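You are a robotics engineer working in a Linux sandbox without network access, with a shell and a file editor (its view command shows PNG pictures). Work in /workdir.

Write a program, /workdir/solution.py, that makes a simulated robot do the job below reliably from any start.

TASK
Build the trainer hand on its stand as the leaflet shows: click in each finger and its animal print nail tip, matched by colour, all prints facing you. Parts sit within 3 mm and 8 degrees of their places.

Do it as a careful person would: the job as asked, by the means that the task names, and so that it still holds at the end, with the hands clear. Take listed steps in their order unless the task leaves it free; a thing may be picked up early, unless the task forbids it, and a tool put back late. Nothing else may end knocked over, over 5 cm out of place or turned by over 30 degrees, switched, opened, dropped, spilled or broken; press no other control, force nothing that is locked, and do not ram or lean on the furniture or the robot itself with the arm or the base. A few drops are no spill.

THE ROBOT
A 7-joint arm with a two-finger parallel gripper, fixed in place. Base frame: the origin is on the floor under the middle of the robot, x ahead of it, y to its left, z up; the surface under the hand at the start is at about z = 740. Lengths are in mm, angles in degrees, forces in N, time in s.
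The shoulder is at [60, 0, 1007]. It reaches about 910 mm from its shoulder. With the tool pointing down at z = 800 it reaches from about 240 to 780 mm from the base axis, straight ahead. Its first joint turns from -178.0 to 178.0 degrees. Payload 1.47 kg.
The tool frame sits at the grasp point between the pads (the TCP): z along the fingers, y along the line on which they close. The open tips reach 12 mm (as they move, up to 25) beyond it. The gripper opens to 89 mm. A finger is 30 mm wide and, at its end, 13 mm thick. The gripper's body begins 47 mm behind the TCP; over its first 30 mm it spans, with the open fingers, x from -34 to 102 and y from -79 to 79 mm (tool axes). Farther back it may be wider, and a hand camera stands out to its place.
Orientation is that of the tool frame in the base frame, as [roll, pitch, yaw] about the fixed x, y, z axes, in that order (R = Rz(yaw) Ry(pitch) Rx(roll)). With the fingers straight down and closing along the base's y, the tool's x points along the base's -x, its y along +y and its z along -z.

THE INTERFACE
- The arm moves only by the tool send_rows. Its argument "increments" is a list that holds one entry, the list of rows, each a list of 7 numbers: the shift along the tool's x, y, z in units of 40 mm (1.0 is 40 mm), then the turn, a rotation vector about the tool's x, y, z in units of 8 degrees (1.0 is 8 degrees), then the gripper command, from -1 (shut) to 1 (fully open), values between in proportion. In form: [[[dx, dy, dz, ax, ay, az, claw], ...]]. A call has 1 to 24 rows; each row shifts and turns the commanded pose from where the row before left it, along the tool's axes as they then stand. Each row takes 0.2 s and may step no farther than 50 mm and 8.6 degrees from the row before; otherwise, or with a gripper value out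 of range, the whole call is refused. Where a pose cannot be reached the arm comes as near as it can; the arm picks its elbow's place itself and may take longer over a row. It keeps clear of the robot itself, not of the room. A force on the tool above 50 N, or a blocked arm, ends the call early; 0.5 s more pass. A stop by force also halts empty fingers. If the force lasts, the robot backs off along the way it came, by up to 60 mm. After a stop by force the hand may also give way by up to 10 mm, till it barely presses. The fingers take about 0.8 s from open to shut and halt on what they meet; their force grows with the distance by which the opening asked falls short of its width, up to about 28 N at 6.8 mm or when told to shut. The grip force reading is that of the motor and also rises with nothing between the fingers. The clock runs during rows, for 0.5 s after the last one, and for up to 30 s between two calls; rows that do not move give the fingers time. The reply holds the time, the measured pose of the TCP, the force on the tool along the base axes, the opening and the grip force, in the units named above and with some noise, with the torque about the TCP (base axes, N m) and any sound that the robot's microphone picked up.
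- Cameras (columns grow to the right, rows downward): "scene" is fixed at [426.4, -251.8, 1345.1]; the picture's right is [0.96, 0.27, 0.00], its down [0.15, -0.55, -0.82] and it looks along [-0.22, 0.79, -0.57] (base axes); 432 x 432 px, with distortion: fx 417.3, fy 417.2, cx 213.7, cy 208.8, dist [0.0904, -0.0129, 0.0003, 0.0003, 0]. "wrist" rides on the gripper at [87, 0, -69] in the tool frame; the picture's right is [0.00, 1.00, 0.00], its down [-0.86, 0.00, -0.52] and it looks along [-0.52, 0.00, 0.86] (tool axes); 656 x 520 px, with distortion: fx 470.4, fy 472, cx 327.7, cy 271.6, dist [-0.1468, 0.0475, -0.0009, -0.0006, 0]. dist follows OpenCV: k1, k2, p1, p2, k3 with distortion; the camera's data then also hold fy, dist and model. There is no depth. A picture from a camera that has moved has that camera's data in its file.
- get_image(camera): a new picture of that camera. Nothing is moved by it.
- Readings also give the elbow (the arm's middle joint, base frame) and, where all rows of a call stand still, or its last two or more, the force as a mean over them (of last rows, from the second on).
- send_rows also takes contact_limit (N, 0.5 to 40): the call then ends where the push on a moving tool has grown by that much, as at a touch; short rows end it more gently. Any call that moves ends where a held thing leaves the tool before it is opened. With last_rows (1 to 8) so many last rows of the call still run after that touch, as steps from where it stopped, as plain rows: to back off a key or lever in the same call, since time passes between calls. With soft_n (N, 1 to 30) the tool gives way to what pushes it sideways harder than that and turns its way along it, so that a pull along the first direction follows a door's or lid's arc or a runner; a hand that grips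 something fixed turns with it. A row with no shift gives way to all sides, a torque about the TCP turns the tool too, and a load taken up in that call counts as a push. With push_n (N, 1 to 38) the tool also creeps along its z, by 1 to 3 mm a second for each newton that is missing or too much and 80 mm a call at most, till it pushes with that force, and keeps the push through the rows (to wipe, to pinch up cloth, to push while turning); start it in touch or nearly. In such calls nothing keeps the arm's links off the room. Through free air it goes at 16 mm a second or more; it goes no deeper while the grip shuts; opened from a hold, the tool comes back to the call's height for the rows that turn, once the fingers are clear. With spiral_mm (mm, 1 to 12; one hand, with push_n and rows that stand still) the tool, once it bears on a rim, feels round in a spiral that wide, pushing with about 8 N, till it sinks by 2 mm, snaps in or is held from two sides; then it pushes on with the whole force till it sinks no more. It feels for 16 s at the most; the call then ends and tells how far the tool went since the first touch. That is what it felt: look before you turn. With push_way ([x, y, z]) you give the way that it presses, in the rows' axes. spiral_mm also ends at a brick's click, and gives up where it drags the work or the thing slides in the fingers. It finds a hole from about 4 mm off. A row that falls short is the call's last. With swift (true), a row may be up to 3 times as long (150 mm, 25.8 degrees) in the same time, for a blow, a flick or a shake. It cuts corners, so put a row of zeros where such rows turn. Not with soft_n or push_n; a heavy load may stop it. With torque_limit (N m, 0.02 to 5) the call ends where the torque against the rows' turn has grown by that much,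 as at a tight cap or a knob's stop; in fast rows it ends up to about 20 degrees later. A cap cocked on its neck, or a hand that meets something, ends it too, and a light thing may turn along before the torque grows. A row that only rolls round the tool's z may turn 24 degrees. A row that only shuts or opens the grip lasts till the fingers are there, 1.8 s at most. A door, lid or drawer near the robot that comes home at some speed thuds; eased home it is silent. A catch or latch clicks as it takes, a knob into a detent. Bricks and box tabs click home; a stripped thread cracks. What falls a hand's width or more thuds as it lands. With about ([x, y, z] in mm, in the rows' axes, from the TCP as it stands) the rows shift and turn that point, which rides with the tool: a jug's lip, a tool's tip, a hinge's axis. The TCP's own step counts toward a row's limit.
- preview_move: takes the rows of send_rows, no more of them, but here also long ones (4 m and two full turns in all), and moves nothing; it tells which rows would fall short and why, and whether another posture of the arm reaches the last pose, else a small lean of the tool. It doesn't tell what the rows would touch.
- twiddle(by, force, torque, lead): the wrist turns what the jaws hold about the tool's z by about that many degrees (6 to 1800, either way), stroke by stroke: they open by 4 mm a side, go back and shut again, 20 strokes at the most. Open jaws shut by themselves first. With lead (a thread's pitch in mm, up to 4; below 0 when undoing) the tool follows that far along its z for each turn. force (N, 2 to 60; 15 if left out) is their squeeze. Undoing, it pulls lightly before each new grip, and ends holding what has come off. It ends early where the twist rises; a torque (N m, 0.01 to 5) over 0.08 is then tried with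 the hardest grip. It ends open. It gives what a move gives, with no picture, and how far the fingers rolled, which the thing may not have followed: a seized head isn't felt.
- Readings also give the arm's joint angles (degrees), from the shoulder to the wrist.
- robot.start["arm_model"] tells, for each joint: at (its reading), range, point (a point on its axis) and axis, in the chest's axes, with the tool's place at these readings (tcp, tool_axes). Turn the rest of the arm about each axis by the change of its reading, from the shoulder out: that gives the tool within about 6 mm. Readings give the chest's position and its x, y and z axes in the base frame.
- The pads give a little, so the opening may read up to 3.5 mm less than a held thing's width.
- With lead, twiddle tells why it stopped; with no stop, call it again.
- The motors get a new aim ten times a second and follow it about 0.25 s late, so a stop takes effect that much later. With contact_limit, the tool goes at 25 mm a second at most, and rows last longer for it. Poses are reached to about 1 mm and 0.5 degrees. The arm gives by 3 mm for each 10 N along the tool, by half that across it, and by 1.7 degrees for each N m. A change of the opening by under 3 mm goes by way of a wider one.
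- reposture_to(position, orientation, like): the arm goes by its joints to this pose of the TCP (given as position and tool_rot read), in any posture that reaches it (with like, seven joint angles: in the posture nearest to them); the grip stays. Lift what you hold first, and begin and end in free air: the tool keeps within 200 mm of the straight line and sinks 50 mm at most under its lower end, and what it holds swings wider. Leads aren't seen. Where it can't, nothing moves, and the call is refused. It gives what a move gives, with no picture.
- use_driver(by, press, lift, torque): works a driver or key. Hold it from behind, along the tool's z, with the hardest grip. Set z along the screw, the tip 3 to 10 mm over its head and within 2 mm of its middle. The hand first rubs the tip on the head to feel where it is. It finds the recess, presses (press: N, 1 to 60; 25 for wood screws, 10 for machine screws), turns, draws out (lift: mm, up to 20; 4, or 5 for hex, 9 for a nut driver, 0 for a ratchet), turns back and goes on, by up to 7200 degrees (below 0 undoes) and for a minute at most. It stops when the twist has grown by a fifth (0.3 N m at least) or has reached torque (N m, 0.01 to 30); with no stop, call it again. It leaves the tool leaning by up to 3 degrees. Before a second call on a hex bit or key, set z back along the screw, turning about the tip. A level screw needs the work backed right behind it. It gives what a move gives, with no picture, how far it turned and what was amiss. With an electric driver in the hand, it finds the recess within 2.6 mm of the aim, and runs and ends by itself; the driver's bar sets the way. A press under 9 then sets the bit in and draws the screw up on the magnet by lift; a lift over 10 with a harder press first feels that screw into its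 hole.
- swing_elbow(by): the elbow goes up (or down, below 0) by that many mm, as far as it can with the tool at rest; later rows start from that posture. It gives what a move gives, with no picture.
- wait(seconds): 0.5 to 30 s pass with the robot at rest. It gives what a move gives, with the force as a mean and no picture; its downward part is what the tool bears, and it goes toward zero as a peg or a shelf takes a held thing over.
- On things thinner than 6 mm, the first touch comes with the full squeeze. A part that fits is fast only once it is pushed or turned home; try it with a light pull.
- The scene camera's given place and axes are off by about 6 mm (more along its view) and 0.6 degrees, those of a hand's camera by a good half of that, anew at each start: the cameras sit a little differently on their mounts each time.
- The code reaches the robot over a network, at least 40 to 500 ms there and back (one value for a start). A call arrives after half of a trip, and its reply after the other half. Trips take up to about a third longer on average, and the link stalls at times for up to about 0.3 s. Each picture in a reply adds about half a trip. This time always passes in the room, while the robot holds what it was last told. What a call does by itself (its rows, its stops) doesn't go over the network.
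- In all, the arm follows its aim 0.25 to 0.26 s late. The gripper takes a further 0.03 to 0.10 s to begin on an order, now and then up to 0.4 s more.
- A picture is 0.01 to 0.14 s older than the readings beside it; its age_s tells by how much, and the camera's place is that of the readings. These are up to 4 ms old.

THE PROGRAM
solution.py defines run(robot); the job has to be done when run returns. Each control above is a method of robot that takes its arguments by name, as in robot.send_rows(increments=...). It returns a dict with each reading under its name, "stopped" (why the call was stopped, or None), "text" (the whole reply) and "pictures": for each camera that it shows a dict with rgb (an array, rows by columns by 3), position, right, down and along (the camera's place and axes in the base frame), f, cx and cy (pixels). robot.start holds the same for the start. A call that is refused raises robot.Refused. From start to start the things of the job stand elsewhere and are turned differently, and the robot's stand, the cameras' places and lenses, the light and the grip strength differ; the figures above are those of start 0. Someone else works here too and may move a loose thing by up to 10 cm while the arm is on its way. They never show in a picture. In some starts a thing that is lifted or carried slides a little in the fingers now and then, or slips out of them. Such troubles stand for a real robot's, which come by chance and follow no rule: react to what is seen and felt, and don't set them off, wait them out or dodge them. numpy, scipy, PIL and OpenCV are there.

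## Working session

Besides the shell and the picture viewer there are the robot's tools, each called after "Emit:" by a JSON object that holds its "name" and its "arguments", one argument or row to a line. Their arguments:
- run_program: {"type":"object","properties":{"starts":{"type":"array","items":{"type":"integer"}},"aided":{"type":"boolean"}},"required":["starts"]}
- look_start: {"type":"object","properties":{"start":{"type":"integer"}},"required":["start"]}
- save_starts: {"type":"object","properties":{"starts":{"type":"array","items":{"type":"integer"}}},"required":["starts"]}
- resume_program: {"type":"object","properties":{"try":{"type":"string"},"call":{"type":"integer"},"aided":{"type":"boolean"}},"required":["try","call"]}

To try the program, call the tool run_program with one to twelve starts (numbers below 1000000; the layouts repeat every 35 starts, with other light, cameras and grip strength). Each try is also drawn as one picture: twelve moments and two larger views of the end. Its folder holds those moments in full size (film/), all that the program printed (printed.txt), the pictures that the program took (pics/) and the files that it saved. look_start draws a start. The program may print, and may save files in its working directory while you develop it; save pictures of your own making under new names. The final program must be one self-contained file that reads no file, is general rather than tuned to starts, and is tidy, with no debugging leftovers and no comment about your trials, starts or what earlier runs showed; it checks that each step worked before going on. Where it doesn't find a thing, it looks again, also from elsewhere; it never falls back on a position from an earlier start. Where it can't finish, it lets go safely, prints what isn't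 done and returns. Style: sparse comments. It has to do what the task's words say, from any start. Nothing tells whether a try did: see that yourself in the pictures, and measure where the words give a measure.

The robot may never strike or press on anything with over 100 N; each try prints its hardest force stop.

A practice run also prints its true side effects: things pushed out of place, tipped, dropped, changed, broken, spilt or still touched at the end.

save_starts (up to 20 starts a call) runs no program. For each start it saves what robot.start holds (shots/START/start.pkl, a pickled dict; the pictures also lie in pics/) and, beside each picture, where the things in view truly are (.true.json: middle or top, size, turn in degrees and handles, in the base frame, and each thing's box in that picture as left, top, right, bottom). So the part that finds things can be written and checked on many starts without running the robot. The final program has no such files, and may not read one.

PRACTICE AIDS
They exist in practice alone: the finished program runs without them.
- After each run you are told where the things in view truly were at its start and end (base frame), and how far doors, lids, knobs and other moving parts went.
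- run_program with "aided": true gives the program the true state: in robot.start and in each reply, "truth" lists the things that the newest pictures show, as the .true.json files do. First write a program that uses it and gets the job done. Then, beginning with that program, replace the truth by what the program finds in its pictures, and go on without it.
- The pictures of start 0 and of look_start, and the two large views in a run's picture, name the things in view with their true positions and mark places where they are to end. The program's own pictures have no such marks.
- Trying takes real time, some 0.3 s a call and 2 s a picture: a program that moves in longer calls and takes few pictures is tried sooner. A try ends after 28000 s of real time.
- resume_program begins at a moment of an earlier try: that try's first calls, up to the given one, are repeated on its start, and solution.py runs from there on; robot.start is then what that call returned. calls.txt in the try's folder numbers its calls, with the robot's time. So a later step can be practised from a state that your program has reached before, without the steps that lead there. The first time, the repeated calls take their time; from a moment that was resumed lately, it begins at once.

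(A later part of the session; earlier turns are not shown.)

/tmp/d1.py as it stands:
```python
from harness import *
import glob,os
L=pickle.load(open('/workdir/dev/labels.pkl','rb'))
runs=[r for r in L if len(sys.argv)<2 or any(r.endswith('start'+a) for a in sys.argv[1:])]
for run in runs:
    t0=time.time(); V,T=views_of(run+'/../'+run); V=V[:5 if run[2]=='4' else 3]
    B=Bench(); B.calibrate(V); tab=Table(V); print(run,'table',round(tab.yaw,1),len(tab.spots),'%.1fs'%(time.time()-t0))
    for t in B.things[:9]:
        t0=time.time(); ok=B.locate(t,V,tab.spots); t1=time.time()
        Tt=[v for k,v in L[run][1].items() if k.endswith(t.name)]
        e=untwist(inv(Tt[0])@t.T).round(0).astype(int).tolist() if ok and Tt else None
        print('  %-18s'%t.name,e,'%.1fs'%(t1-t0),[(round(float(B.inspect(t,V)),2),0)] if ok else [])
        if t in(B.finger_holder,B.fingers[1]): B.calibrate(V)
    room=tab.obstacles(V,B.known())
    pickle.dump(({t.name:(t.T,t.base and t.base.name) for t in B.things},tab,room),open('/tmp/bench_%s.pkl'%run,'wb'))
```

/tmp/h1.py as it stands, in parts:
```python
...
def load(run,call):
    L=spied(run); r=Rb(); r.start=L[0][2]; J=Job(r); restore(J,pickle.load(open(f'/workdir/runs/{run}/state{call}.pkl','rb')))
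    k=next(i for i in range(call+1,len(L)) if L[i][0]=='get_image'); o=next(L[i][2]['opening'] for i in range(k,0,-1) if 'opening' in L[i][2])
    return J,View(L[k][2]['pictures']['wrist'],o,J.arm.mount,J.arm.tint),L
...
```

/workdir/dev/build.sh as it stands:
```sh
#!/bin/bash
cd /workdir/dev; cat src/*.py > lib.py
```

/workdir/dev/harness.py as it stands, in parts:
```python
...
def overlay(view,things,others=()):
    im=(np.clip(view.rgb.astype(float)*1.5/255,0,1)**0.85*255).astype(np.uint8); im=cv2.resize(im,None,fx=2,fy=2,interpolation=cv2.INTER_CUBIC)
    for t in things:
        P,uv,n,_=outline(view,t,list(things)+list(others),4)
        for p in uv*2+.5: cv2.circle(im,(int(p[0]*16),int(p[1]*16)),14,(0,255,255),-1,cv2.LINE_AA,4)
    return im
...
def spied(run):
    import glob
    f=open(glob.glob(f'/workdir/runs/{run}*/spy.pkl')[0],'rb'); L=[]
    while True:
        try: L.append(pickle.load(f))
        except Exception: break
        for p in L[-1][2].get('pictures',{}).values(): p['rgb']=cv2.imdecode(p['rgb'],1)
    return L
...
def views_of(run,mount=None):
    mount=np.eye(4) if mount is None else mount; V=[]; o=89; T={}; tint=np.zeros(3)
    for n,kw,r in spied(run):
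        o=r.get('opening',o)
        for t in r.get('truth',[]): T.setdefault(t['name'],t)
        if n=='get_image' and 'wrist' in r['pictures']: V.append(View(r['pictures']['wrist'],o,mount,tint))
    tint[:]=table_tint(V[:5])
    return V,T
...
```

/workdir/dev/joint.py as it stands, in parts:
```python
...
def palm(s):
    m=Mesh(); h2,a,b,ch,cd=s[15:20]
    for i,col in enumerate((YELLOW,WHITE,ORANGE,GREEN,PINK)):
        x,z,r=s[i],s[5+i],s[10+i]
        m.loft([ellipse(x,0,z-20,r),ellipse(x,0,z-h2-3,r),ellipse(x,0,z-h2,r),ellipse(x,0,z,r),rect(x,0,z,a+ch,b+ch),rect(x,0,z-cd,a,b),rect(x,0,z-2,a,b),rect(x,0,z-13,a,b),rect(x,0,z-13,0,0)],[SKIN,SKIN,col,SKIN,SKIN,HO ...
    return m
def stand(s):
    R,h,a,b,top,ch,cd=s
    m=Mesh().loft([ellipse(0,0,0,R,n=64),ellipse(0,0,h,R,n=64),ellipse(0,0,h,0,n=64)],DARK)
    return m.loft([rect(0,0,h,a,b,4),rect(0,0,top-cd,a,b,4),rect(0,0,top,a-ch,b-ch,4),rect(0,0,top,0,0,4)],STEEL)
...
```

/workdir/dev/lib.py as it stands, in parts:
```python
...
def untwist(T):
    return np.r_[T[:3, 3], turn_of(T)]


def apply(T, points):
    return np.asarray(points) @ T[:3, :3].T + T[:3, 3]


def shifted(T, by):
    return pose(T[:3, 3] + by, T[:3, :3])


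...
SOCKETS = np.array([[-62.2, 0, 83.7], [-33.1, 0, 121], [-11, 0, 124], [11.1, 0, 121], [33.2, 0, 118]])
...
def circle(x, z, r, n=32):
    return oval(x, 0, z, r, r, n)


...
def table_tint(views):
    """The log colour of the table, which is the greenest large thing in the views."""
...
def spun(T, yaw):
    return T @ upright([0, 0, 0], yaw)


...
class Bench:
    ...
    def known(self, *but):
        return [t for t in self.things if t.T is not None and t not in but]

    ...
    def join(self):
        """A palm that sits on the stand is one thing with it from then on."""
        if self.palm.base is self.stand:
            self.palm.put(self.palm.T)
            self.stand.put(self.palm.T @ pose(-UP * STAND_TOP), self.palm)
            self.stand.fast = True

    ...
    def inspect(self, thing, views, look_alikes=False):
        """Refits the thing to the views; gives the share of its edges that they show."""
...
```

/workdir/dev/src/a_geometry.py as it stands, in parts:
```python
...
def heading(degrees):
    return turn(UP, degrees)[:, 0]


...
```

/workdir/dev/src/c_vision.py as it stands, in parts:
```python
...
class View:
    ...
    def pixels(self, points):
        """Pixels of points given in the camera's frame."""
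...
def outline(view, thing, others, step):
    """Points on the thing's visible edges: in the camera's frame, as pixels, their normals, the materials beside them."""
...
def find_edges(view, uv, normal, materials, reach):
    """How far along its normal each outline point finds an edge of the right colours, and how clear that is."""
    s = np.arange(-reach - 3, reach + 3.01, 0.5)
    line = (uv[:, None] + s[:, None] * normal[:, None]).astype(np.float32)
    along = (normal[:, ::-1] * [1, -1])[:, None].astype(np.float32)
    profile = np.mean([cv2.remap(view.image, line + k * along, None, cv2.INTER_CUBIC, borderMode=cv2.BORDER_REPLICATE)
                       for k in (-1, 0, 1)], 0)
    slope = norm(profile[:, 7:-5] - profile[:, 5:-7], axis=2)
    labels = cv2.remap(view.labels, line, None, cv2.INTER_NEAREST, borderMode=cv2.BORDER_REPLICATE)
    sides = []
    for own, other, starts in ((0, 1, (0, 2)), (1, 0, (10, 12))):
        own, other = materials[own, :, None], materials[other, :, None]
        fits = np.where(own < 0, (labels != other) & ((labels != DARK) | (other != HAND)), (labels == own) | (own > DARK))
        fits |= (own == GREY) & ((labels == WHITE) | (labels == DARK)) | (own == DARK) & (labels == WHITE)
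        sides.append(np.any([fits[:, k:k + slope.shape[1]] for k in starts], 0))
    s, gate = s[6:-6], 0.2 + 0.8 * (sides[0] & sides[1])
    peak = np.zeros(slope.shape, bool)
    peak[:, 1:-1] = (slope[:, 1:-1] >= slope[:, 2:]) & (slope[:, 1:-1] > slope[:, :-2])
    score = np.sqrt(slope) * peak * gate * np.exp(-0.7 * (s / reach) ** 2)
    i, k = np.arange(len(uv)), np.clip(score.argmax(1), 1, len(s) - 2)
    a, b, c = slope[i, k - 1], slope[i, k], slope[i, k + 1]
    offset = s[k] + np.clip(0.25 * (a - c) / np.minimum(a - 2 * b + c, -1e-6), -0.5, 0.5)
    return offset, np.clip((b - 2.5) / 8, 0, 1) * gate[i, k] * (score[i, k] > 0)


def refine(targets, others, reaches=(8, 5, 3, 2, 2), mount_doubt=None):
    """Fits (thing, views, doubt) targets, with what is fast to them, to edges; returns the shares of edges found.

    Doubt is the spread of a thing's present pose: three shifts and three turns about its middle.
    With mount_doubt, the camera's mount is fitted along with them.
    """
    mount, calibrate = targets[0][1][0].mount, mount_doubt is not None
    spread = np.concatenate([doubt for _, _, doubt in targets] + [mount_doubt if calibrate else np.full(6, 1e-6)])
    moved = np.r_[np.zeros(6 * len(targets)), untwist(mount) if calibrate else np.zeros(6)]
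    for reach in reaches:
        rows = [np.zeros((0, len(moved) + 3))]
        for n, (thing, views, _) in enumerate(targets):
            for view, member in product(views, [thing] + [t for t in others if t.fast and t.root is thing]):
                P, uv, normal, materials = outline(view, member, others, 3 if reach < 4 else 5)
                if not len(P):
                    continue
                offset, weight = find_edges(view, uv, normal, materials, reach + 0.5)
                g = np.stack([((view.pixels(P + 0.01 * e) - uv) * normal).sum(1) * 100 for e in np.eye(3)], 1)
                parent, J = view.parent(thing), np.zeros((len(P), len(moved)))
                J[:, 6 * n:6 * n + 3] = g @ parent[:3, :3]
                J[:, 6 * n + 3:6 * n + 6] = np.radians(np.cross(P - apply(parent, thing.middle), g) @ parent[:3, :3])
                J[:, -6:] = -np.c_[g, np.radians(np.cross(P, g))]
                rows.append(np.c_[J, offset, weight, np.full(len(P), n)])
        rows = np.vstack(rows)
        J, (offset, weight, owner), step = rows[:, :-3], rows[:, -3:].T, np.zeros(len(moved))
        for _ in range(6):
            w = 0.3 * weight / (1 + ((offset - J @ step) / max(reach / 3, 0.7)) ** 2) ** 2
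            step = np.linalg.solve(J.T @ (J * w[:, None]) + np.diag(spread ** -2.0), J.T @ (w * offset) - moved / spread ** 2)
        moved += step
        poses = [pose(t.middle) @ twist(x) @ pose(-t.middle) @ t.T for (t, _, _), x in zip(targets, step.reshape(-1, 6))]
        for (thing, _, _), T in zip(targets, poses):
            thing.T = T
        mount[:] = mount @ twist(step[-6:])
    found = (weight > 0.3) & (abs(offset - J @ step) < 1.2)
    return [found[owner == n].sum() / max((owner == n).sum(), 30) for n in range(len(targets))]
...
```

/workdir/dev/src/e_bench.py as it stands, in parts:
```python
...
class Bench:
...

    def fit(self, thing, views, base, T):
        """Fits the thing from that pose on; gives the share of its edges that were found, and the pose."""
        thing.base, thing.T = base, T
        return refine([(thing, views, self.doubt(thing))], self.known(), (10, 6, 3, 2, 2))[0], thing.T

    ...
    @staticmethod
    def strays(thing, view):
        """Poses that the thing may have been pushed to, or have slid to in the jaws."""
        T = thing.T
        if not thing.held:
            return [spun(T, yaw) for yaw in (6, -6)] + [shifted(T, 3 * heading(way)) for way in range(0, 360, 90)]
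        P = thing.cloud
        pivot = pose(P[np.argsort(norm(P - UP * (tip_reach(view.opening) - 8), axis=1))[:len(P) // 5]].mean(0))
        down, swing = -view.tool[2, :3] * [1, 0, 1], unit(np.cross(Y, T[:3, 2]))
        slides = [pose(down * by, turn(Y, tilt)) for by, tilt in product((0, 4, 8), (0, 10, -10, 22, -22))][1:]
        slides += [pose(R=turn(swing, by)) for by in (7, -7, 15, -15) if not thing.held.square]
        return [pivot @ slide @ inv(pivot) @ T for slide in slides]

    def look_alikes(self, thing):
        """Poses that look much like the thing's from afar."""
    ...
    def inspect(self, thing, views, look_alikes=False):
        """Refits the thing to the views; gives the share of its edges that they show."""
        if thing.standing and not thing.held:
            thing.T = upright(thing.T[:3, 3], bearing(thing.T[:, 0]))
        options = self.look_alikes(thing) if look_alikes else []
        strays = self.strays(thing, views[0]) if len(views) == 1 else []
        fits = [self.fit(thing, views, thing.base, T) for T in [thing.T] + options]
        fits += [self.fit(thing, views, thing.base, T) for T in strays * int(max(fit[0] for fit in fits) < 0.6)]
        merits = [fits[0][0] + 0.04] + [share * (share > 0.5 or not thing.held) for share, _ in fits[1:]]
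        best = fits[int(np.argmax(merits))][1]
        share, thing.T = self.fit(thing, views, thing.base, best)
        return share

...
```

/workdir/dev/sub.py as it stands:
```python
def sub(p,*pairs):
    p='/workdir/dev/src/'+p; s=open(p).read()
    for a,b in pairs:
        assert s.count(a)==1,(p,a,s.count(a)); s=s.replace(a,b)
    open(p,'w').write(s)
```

```bash
cd /workdir/dev; mkdir -p /tmp/old; cat /tmp/src_019/*.py > /tmp/old/lib.py; sed "s/V.append(View(r\['pictures'\]\['wrist'\],o,mount,tint))/V.append(View(r['pictures']['wrist'],o,mount,V[-1].tint if V else None))/; /tint\[:\]=table_tint/d" harness.py > /tmp/old/harness.py; sed '/pickle.dump/d' /tmp/d1.py > /tmp/old/d1.py; cd /tmp/old; (OMP_NUM_THREADS=1 python3 d1.py 13 17 > a.txt & OMP_NUM_THREADS=1 python3 d1.py 5 41 65 > b.txt; wait); cat a.txt b.txt | grep -E "start|None|thumb|index"
cd /workdir/dev; cat > /tmp/t2.py <<'P'
from harness import *
# assembly fit from perturbed poses on recorded pictures
from h1 import load,crop
import glob,re
rng=np.random.default_rng(0)
def cases(run):
    for l in open(f'/workdir/runs/{run}/out.txt'):
        m=re.match(r'(PLACE .* (palm|thumb|index finger|ring finger|middle finger|little finger)) @\d+s call (\d+)',l)
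        if m and not l.startswith('PLACE thumb @') and len(l.split())>4 and ('palm @' in l and 'PLACE palm' not in l or 'nail tip ' in l): yield int(m.group(3)),m.group(1)
import h1
for run in sys.argv[1:]:
    L=spied(run); h1.spied=lambda r:L
    tint=table_tint([type('V',(),dict(rgb=r['pictures']['wrist']['rgb'])) for n,k,r in L if n=='get_image'][:5])
    ims=[]
    for call,name in list(cases(run))[:13]:
        J,v,_=load(run,call); B=J.bench; v.tint=tint
        if B.palm.T is None or B.stand.T is None: continue
        B.join(); T0=B.palm.T; t0=time.time(); s=B.inspect(B.palm,[v]); t0=time.time()-t0; T1=B.palm.T
        ims.append(cv2.resize(overlay(v,[t for t in B.known() if t.root is B.palm],B.known())[::-1,::-1,::-1],(533,422),interpolation=cv2.INTER_AREA))
        out=[]
        for k in range(5):
            B.palm.T=shifted(spun(T1,rng.uniform(-7,7)),np.r_[rng.uniform(-3,3,2),0]); s2=B.inspect(B.palm,[v])
            out.append('%.1f'%norm(apply(B.palm.T,SOCKETS)-apply(T1,SOCKETS),axis=1).max())
        print(run[4:],call,name[6:26],'%.2f %.1fs'%(s,t0),untwist(inv(T0)@T1).round(1),' '.join(out),flush=True)
    while len(ims)%3: ims.append(ims[0]*0)
    cv2.imwrite(f'/tmp/m_{run[9:]}.jpg',np.vstack([np.hstack(ims[i:i+3]) for i in range(0,min(len(ims),9),3)]))
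P
(PYTHONPATH=/tmp /tmp/py /tmp/t2.py 019_start101 > /tmp/o1.txt 2>&1 & PYTHONPATH=/tmp /tmp/py /tmp/t2.py 019_start76 019_start74 > /tmp/o2.txt 2>&1; wait); cat /tmp/o1.txt /tmp/o2.txt
```

```text
013_start13 table -41.9 26872 1.2s
  stand              None 3.2s []
  palm               None 20.6s []
  thumb              None 5.6s []
  index finger       [0, 0, 2, 2, 0, 1] 0.5s [(0.93, 0)]
013_start17 table -38.9 26884 1.2s
  tip holder         None 2.1s []
  thumb              [-2, 0, -1, 0, 1, -1] 0.5s [(0.87, 0)]
  index finger       [2, -2, 0, -3, 0, -1] 0.5s [(0.88, 0)]
013_start5 table -44.7 26651 1.2s
  thumb              None 4.9s []
  index finger       [-2, 0, 0, 0, 0, 0] 0.2s [(0.87, 0)]
014_start41 table -45.5 28898 1.2s
  thumb              [12, 1, 8, -33, -47, 45] 2.5s [(0.94, 0)]
  index finger       [-1, 0, 2, 2, -1, 3] 0.7s [(0.85, 0)]
014_start65 table -45.0 30061 1.3s
  thumb              [1, 0, 0, -3, -1, -2] 0.7s [(0.87, 0)]
  index finger       [0, 1, 4, 3, 0, 3] 0.7s [(0.92, 0)]
Traceback (most recent call last):
  File "/tmp/t2.py", line 1, in <module>
    from harness import *
  File "/workdir/dev/harness.py", line 1, in <module>
    from lib import *
  File "/workdir/dev/lib.py", line 10, in <module>
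    import cv2
ModuleNotFoundError: No module named 'cv2'
Traceback (most recent call last):
  File "/tmp/t2.py", line 1, in <module>
    from harness import *
  File "/workdir/dev/harness.py", line 1, in <module>
    from lib import *
  File "/workdir/dev/lib.py", line 10, in <module>
    import cv2
ModuleNotFoundError: No module named 'cv2'
```

```bash
cd /workdir/dev; (/tmp/py /tmp/t2.py 019_start101 > /tmp/o1.txt 2>&1 & /tmp/py /tmp/t2.py 019_start76 019_start74 > /tmp/o2.txt 2>&1; wait); cat /tmp/o1.txt /tmp/o2.txt
```

```text
start101 76 thumb palm 0.30 1.7s [-0.   0.3  0.7  0.1 -0.  -1.1] 0.3 0.5 0.4 0.2 0.4
start101 85 thumb palm 0.33 1.6s [ 0.6 -1.6 -0.6 -1.  -0.4  0.9] 0.1 0.0 0.0 0.0 0.1
start101 96 thumb palm 0.33 1.8s [ 0.2 -3.4  0.2 -2.3 -0.1 -1.1] 0.1 0.0 0.0 0.0 0.0
start101 168 index finger palm 0.34 1.5s [-2.3 -5.2 -0.2 -0.7  1.1 -2.4] 0.3 0.5 0.2 0.3 0.4
start101 187 index finger palm 0.31 1.3s [-0.2 -0.   1.2 -0.2  0.4 -2.4] 1.6 1.9 1.6 1.5 1.6
start101 227 little finger palm 0.62 0.2s [-0.9  0.6 -0.   0.1  0.3 -0.7] 0.0 0.0 0.1 0.0 0.0
start101 254 little finger palm 0.53 2.4s [-3.7 -1.8  0.1 -0.   0.1 -0.5] 0.2 0.2 0.1 0.1 0.2
start101 303 ring finger palm 0.57 4.5s [-1.1 -0.5 -0.4 -0.1  0.1  0.5] 0.5 0.5 0.5 0.5 0.5
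start101 327 middle finger palm 0.47 6.0s [-0.5  0.4 -0.3  0.3 -0.2  0.1] 2.8 0.3 0.2 2.9 1.5
start101 353 leopard nail tip thu 0.47 6.5s [ 2.6  0.7  0.1  0.3 -0.2  1. ] 0.1 0.2 0.1 0.3 0.2
start101 381 cheetah nail tip lit 0.65 2.0s [ 2.3  0.  -0.   0.3  0.1 -2. ] 3.9 0.3 0.5 0.1 0.5
start101 399 zebra nail tip index 0.47 7.7s [ 2.7  0.6 -0.3  0.3  0.  -0.8] 0.4 0.2 0.4 0.3 0.2
start101 421 snake nail tip ring  0.38 12.9s [ 2.1 -0.1 -0.1  0.4  0.2  1.7] 0.2 0.1 0.2 3.8 3.9
start76 103 thumb palm 0.61 0.7s [ 0.8 -0.3  0.1  0.  -0.2  0.2] 0.1 0.1 0.1 0.1 0.1
start76 238 index finger palm 0.58 3.1s [-1.6  0.4 -0.2  0.2  0.7 -0.4] 0.3 0.2 0.2 0.2 0.2
start76 261 little finger palm 0.65 0.9s [-1.7  0.5 -0.2  0.1  0.5 -0.6] 0.2 0.2 0.2 0.2 0.2
start76 263 little finger palm 0.64 0.8s [-0.3  0.2 -0.3  0.3  0.2  0.5] 0.3 0.4 0.4 0.3 0.4
start76 288 ring finger palm 0.60 4.4s [ 0.5 -0.  -0.3  0.1 -0.   0.5] 0.3 0.3 0.3 0.3 0.3
start76 309 middle finger palm 0.74 1.4s [ 0.6 -0.4 -0.2  0.2 -0.7 -1.4] 0.2 0.2 0.2 0.2 0.2
start76 336 leopard nail tip thu 0.47 6.2s [ 1.9 -1.   0.  -0.1 -0.5 -1.3] 0.3 0.0 0.2 2.6 0.2
start76 357 cheetah nail tip lit 0.60 7.5s [ 0.9 -0.6 -0.2  0.2 -0.6 -4.4] 0.3 0.1 0.5 0.3 0.3
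start74 159 thumb palm 0.78 0.6s [-0.2 -0.5 -0.1 -0.1 -0.  -0. ] 0.0 0.0 0.0 0.0 0.1
start74 162 thumb palm 0.74 0.6s [ 0.7  0.3 -0.1  0.  -0.1  0.1] 0.1 0.0 0.1 0.1 0.0
start74 222 index finger palm 0.74 0.7s [ 1.5  0.9 -0.1  0.3 -0.3  0.1] 0.0 0.0 0.0 0.0 0.0
start74 297 little finger palm 0.60 2.6s [-0.9 -0.8  0.4  0.1  0.1 -0.5] 0.4 0.5 0.3 0.6 0.6
start74 339 ring finger palm 0.72 1.2s [ 1.   0.3 -0.4  0.1 -0.3  1.4] 0.4 0.4 0.5 0.4 0.4
start74 362 middle finger palm 0.63 1.5s [-0.6  0.1 -0.3  0.1 -0.3 -1. ] 0.3 0.3 0.3 0.3 0.3
start74 388 leopard nail tip thu 0.62 1.6s [ 1.2  0.2 -0.7  0.1 -0.   2.3] 0.2 0.4 1.0 0.3 1.0
start74 404 leopard nail tip thu 0.61 2.7s [ 0.6 -0.8 -0.4 -0.1 -0.1  1.4] 0.4 0.3 0.4 0.3 0.3
start74 473 leopard nail tip thu 0.55 8.0s [ 1.2 -0.5 -0.4  0.  -0.2  1.4] 0.3 0.3 0.3 0.3 0.3
start74 489 leopard nail tip thu 0.59 6.4s [ 1.  -0.4 -0.3  0.  -0.3  1.6] 0.2 0.1 0.1 0.1 0.1
start74 541 leopard nail tip thu 0.62 1.6s [ 0.7 -0.6 -0.3 -0.  -0.1  1.3] 0.3 0.3 0.3 0.3 0.3
start74 614 leopard nail tip thu 0.58 6.4s [ 1.1 -0.5 -0.5 -0.1 -0.2  1.4] 0.4 0.2 0.2 0.2 0.8
```

View /tmp/m_101.jpg

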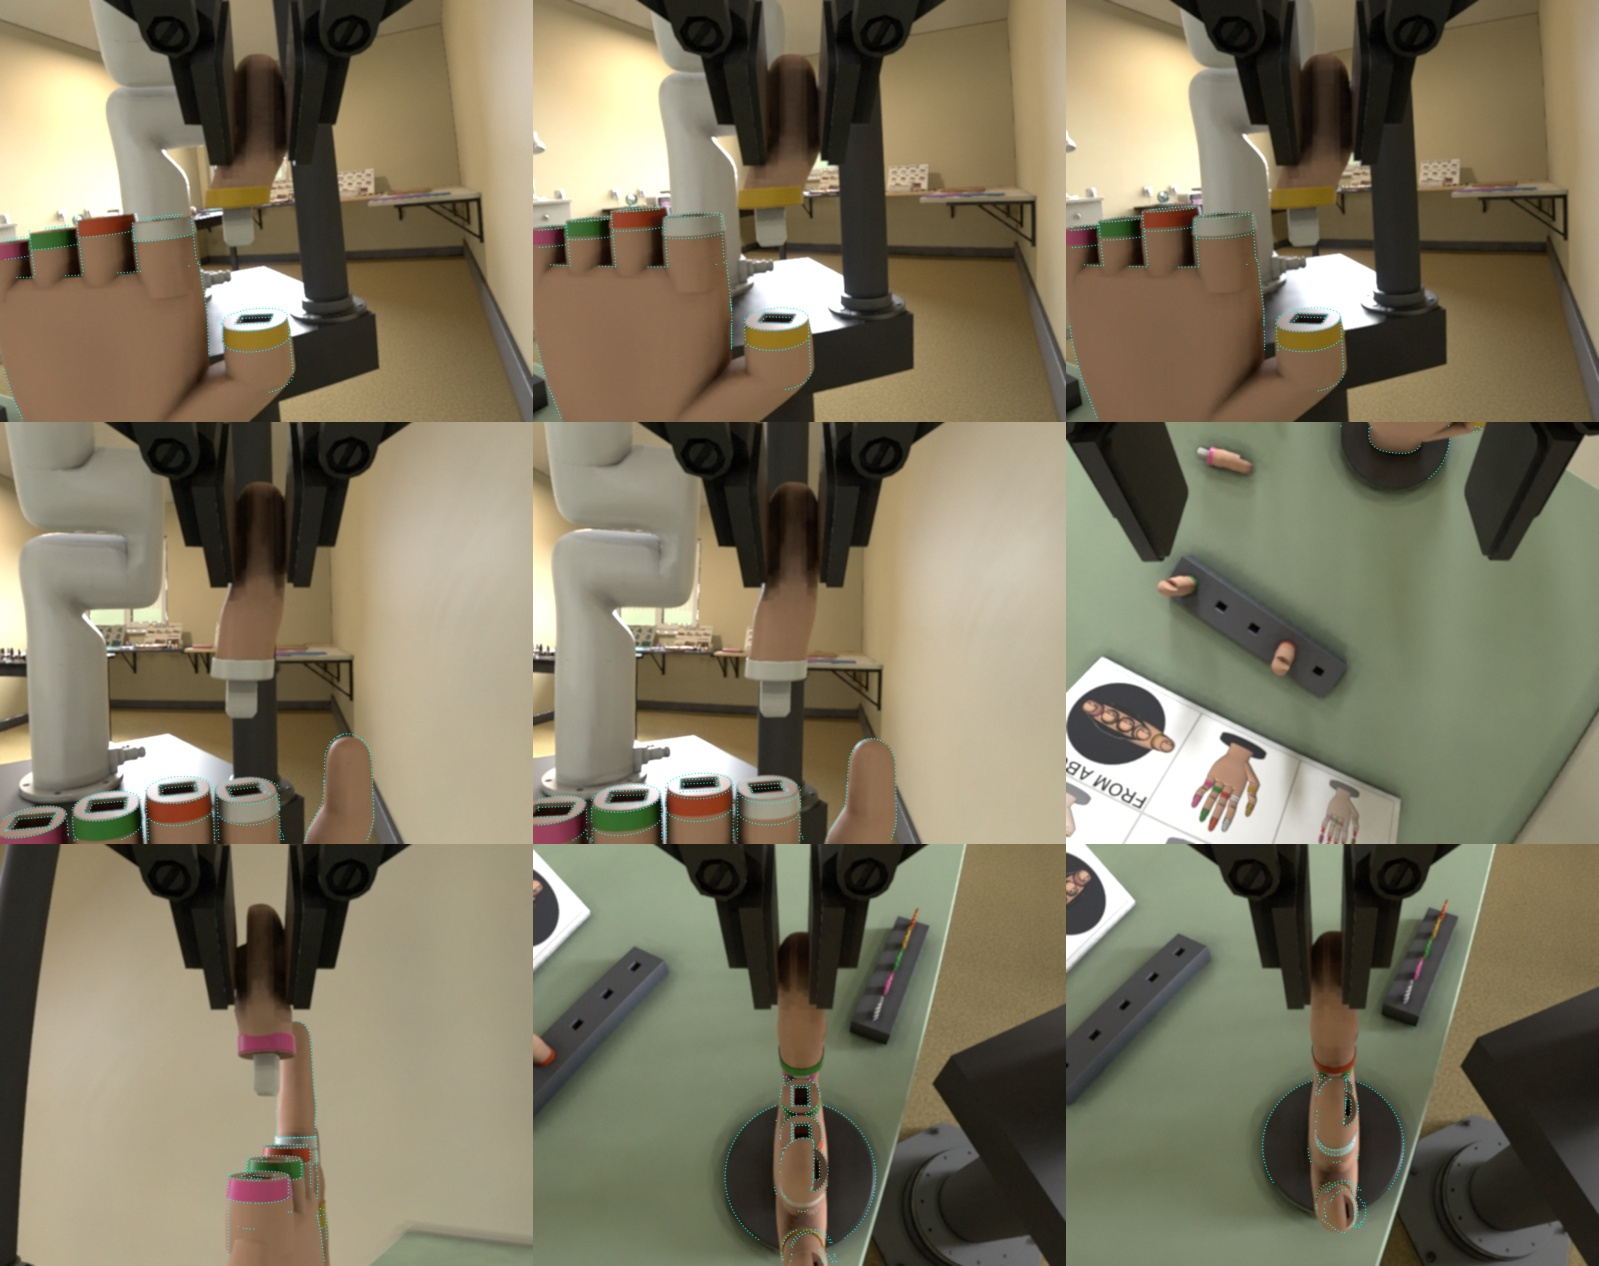

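```bash
cd /workdir/dev; cat > /tmp/e3.py <<'P'
from sub import sub
sub('c_vision.py',
('''    """How far along its normal each outline point finds an edge of the right colours, and how clear that is."""''',
 '''    """Rows of how far along its normal each point finds a fitting edge, how clear it is, and the same at each half pixel."""'''),
('''    return offset, np.clip((b - 2.5) / 8, 0, 1) * gate[i, k] * (score[i, k] > 0)
''','''    clear = np.clip((slope - 2.5) / 8, 0, 1) * gate * peak
    return np.c_[offset, clear[i, k], clear]


def vote(J, clear, spread):
    """The step, of many that are tried, which brings the most points onto edges."""
    steps = np.random.default_rng(0).normal(size=(4000, len(spread)))
    clear = cv2.GaussianBlur(cv2.dilate(np.pad(clear, 1), np.ones((1, 7))), (9, 1), 0)[1:-1]
    at = np.clip(2 * (J * spread) @ steps.T + clear.shape[1] / 2, 0, clear.shape[1] - 1).astype(int)
    return steps[np.take_along_axis(clear, at, 1).sum(0).argmax()] * spread
'''),
('''    With mount_doubt, the camera's mount is fitted along with them.
''','''    A reach of over 12 pixels is searched by voting. With mount_doubt, the camera's mount is fitted too.
'''),
('''        rows = [np.zeros((0, len(moved) + 3))]
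''','''        rows = [np.zeros((0, len(moved) + 4 * reach + 6))]
'''),
('''                offset, weight = find_edges(view, uv, normal, materials, reach + 0.5)
''',''),
('''                rows.append(np.c_[J, offset, weight, np.full(len(P), n)])
        rows = np.vstack(rows)
        J, (offset, weight, owner), step = rows[:, :-3], rows[:, -3:].T, np.zeros(len(moved))
        for _ in range(6):
''','''                rows.append(np.c_[J, np.full(len(P), n), find_edges(view, uv, normal, materials, reach + 0.5)])
        J, found, clear = np.split(np.vstack(rows), [len(moved), len(moved) + 3], 1)
        (owner, offset, weight), step = found.T, vote(J, clear, spread) if reach > 12 else np.zeros(len(moved))
        for _ in range(6 * (reach <= 12)):
'''),
('''[thing] + [t for t in others if t.fast and t.root is thing]''','''[thing] + [t for t in others if t.fast and t.base is thing]'''),
('''targets, with what is fast to them, to edges''','''targets, with what is fast to them, to edges'''),
)
sub('e_bench.py',
('''    def fit(self, thing, views, base, T):''','''    def fit(self, thing, views, base, T, reaches=(10, 6, 3, 2, 2)):'''),
('''self.known(), (10, 6, 3, 2, 2))[0], thing.T''','''self.known(), reaches)[0], thing.T'''),
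('''    def strays(thing, view):
        """Poses that the thing may have been pushed to, or have slid to in the jaws."""
        T = thing.T
        if not thing.held:
            return [spun(T, yaw) for yaw in (6, -6)] + [shifted(T, 3 * heading(way)) for way in range(0, 360, 90)]
        P = thing.cloud
''','''    def slides(thing, view):
        """Poses that the held thing may have slid to in the jaws."""
        T, P = thing.T, thing.cloud
'''),
('''        options = self.look_alikes(thing) if look_alikes else []
        strays = self.strays(thing, views[0]) if len(views) == 1 else []
        fits = [self.fit(thing, views, thing.base, T) for T in [thing.T] + options]
        fits += [self.fit(thing, views, thing.base, T) for T in strays * int(max(fit[0] for fit in fits) < 0.6)]
''','''        start, options = thing.T, self.look_alikes(thing) if look_alikes else []
        slides = self.slides(thing, views[0]) if thing.held else []
        fits = [self.fit(thing, views, thing.base, T) for T in [start] + options]
        if max(fit[0] for fit in fits) < 0.7 and len(views) == 1:
            fits += [self.fit(thing, views, thing.base, start, (40, 6, 3, 2))]
        fits += [self.fit(thing, views, thing.base, T) for T in slides * int(max(fit[0] for fit in fits) < 0.6)]
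'''),
('''        share, thing.T = self.fit(thing, views, thing.base, best)
''','''        share, thing.T = self.fit(thing, views, thing.base, best, (3, 2, 2))
'''),
)
P
/tmp/py /tmp/e3.py; ./build.sh; (/tmp/py /tmp/t2.py 019_start101 > /tmp/o1.txt 2>&1 & /tmp/py /tmp/t2.py 019_start76 019_start74 > /tmp/o2.txt 2>&1; wait); cat /tmp/o1.txt /tmp/o2.txt
```

```text
start101 76 thumb palm 0.29 0.6s [ 0.5 -0.7  0.6  0.1 -0.  -0.2] 0.0 2.5 2.8 0.0 1.6
start101 85 thumb palm 0.33 0.5s [ 0.6 -1.6 -0.6 -1.  -0.4  0.9] 0.0 0.1 6.0 0.0 2.6
start101 96 thumb palm 0.30 0.5s [ 0.1 -1.7  0.2 -2.3 -0.2  0.5] 2.6 2.6 0.1 2.5 2.6
start101 168 index finger palm 0.36 0.5s [-2.4 -5.  -0.  -0.7  1.2 -2.3] 0.9 1.4 0.3 0.8 3.5
start101 187 index finger palm 0.31 0.4s [-0.2 -0.1  1.1 -0.2  0.4 -2.5] 0.6 1.7 0.6 3.7 1.9
start101 227 little finger palm 0.59 0.2s [-0.9  0.6 -0.   0.1  0.3 -0.7] 0.0 5.0 0.1 0.0 4.5
start101 254 little finger palm 0.49 0.8s [-3.3 -1.3  0.1 -0.1  0.1  0.4] 1.0 0.1 0.0 0.1 0.1
start101 303 ring finger palm 0.56 1.5s [-1.1 -0.5 -0.4 -0.1  0.1  0.6] 0.5 0.5 3.8 0.5 3.8
start101 327 middle finger palm 0.48 1.9s [-0.5  0.3 -0.3  0.3 -0.2  0.1] 3.8 0.3 0.4 3.9 0.6
start101 353 leopard nail tip thu 0.47 2.5s [ 2.7  0.7  0.1  0.3 -0.2  1.2] 0.1 0.1 0.1 0.9 0.1
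start101 381 cheetah nail tip lit 0.66 2.4s [ 2.3  0.  -0.   0.3  0.1 -2. ] 3.8 0.0 0.1 0.5 0.5
start101 399 zebra nail tip index 0.50 2.6s [ 2.7  0.7 -0.4  0.4  0.  -1.2] 0.3 0.2 0.2 0.2 0.3
start101 421 snake nail tip ring  0.55 3.3s [ 2.3  0.2 -0.3  0.3  0.1 -1.7] 0.5 0.4 0.4 0.4 0.4
start76 103 thumb palm 0.61 0.8s [ 0.8 -0.3  0.1  0.  -0.2  0.2] 0.1 0.1 0.1 0.1 0.1
start76 238 index finger palm 0.58 0.9s [-1.5  0.4 -0.2  0.2  0.7 -0.4] 0.2 0.2 0.2 0.1 0.2
start76 261 little finger palm 0.65 1.0s [-1.7  0.5 -0.2  0.1  0.5 -0.6] 0.2 0.2 0.2 0.2 0.2
start76 263 little finger palm 0.65 1.2s [-0.3  0.2 -0.3  0.3  0.2  0.6] 0.3 0.3 0.4 0.3 0.3
start76 288 ring finger palm 0.61 1.8s [ 0.5  0.  -0.3  0.1 -0.   0.5] 0.3 0.3 0.3 0.3 0.3
start76 309 middle finger palm 0.72 2.1s [ 0.6 -0.4 -0.2  0.2 -0.7 -1.4] 0.2 0.2 0.2 0.2 0.2
start76 336 leopard nail tip thu 0.47 2.3s [ 1.9 -1.  -0.  -0.1 -0.5 -0.9] 1.0 1.0 1.1 1.0 1.1
start76 357 cheetah nail tip lit 0.59 3.0s [ 0.9 -0.6 -0.2  0.2 -0.6 -4.3] 0.3 0.9 0.7 0.3 0.2
start74 159 thumb palm 0.77 0.8s [-0.2 -0.5 -0.1 -0.1 -0.  -0. ] 0.0 0.1 0.1 0.0 0.1
start74 162 thumb palm 0.74 0.8s [ 0.7  0.3 -0.1  0.  -0.1  0.1] 0.1 0.0 0.1 0.1 0.0
start74 222 index finger palm 0.73 0.8s [ 1.5  0.9 -0.1  0.3 -0.3  0.1] 0.1 0.1 0.1 0.0 0.0
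start74 297 little finger palm 0.60 1.3s [-0.9 -0.8  0.4  0.1  0.  -0.5] 0.4 0.6 0.5 0.6 0.7
start74 339 ring finger palm 0.71 1.2s [ 1.   0.3 -0.4  0.1 -0.3  1.3] 0.5 0.4 0.5 0.5 1.7
start74 362 middle finger palm 0.66 2.1s [-0.6 -0.1 -0.3  0.1 -0.3 -1.2] 0.3 0.3 0.3 0.4 0.3
start74 388 leopard nail tip thu 0.65 2.6s [ 1.2  0.2 -0.7  0.1 -0.   2.2] 0.3 0.3 0.4 0.3 0.6
start74 404 leopard nail tip thu 0.61 2.1s [ 0.6 -0.8 -0.4 -0.1 -0.1  1.4] 0.3 0.3 0.6 0.2 0.3
start74 473 leopard nail tip thu 0.56 2.4s [ 1.2 -0.5 -0.3  0.  -0.3  1.3] 0.3 0.3 0.5 0.3 1.0
start74 489 leopard nail tip thu 0.59 2.3s [ 1.  -0.4 -0.3  0.  -0.3  1.6] 0.2 0.2 0.2 0.2 0.2
start74 541 leopard nail tip thu 0.62 2.2s [ 0.7 -0.6 -0.3 -0.  -0.1  1.2] 0.2 0.2 0.2 0.2 0.2
start74 614 leopard nail tip thu 0.58 2.0s [ 1.1 -0.5 -0.5 -0.1 -0.2  1.4] 0.3 0.2 0.2 0.2 1.5
```

```bash
cd /workdir/dev; cat > /tmp/e3.py <<'P'
from sub import sub
sub('c_vision.py',
('''                g = np.stack([((view.pixels(P + 0.01 * e) - uv) * normal).sum(1) * 100 for e in np.eye(3)], 1)
''','''                zoom = np.maximum(130 / P[:, 2:], 1)
                g = np.stack([((view.pixels(P + 0.01 * e) - uv) * normal).sum(1) * 100 for e in np.eye(3)], 1) / zoom
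'''),
('find_edges(view, uv, normal, materials, reach + 0.5)','find_edges(view, uv, normal * zoom, materials, reach + 0.5)'),
)
P
/tmp/py /tmp/e3.py; ./build.sh; (/tmp/py /tmp/t2.py 019_start101 > /tmp/o1.txt 2>&1 & /tmp/py /tmp/t2.py 019_start76 > /tmp/o2.txt 2>&1; wait); cat /tmp/o1.txt /tmp/o2.txt
cat > /tmp/t3.py <<'P'
from h1 import *
ims=[]
for call in (76,187,327):
    J,v,L=load('019_start101',call); B=J.bench; B.join(); B.inspect(B.palm,[v])
    im=overlay(v,[],[]); 
    for t in [t for t in B.known() if t.root is B.palm]:
        P,uv,n,m=outline(v,t,B.known(),3)
        if not len(P): continue
        z=np.maximum(130/P[:,2:],1); r=find_edges(v,uv,n*z,m,2.5)
        for p,(o,w) in zip(uv*2+.5,r[:,:2]): cv2.circle(im,(int(p[0]*16),int(p[1]*16)),20,(0,255,255) if w>.3 and abs(o)<1.2 else (255,0,255) if w>.3 else (255,0,0),-1,cv2.LINE_AA,4)
    im=im[::-1,::-1,::-1]; ims.append(im[480:,:800] if call<300 else im[480:,250:1050])
cv2.imwrite('/tmp/m.jpg',np.vstack([np.hstack(ims[:2]),np.hstack([ims[2],ims[2]*0])]))
P
/tmp/py /tmp/t3.py
```

```text
start101 76 thumb palm 0.30 0.7s [ 0.3 -0.3  0.6  0.1 -0.  -0.5] 0.7 1.8 2.5 2.5 1.4
start101 85 thumb palm 0.33 0.6s [ 0.6 -1.6 -0.6 -1.  -0.4  0.9] 0.1 0.1 5.9 0.1 2.6
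start101 96 thumb palm 0.30 0.9s [ 0.1 -1.7  0.2 -2.3 -0.2  0.5] 2.6 0.7 2.2 2.6 2.6
start101 168 index finger palm 0.38 0.7s [-2.4 -5.  -0.  -0.7  1.2 -2.3] 0.8 1.3 0.3 0.9 3.5
start101 187 index finger palm 0.33 0.6s [-0.2 -0.   1.2 -0.2  0.4 -2.4] 1.5 1.6 0.4 3.5 0.5
start101 227 little finger palm 0.59 0.3s [-0.9  0.6 -0.   0.1  0.3 -0.7] 0.0 5.0 0.1 0.0 4.5
start101 254 little finger palm 0.54 1.2s [-3.4 -1.5  0.1  0.   0.1 -0.3] 0.8 0.9 0.5 0.4 0.9
start101 303 ring finger palm 0.56 1.9s [-1.1 -0.5 -0.4 -0.1  0.1  0.6] 0.5 0.5 3.8 0.5 3.8
start101 327 middle finger palm 0.48 2.1s [-0.5  0.3 -0.3  0.3 -0.2  0.1] 3.8 0.3 0.4 3.9 0.6
start101 353 leopard nail tip thu 0.57 3.1s [ 2.7  0.7  0.1  0.3 -0.2  1.3] 0.1 0.3 0.3 0.2 0.3
start101 381 cheetah nail tip lit 0.66 2.6s [ 2.3  0.  -0.   0.3  0.1 -2. ] 3.8 0.0 0.1 0.5 0.5
start101 399 zebra nail tip index 0.49 2.8s [ 2.7  0.7 -0.4  0.4  0.  -1.2] 0.3 0.2 0.3 0.3 0.3
start101 421 snake nail tip ring  0.55 3.1s [ 2.3  0.2 -0.3  0.3  0.1 -1.7] 0.5 0.4 0.4 0.4 0.4
start76 103 thumb palm 0.64 0.8s [ 0.8 -0.3  0.2  0.  -0.2  0.2] 0.1 0.1 0.1 0.1 0.1
start76 238 index finger palm 0.58 1.3s [-1.5  0.4 -0.2  0.2  0.7 -0.4] 0.2 0.2 0.2 0.1 0.2
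start76 261 little finger palm 0.64 1.7s [-1.7  0.5 -0.2  0.1  0.5 -0.6] 0.2 0.2 0.2 0.2 0.2
start76 263 little finger palm 0.66 1.4s [-0.3  0.2 -0.3  0.3  0.2  0.5] 0.3 0.3 0.4 0.3 0.4
start76 288 ring finger palm 0.61 2.0s [ 0.5  0.  -0.3  0.1 -0.1  0.5] 0.3 0.3 0.3 0.3 0.3
start76 309 middle finger palm 0.72 2.3s [ 0.6 -0.4 -0.2  0.2 -0.7 -1.4] 0.2 0.2 0.2 0.2 0.2
start76 336 leopard nail tip thu 0.52 3.0s [ 1.9 -1.1 -0.1 -0.  -0.5 -0.7] 0.5 0.5 0.3 0.5 0.4
start76 357 cheetah nail tip lit 0.59 2.9s [ 0.9 -0.6 -0.2  0.2 -0.6 -4.3] 0.3 0.9 0.7 0.3 0.2
```

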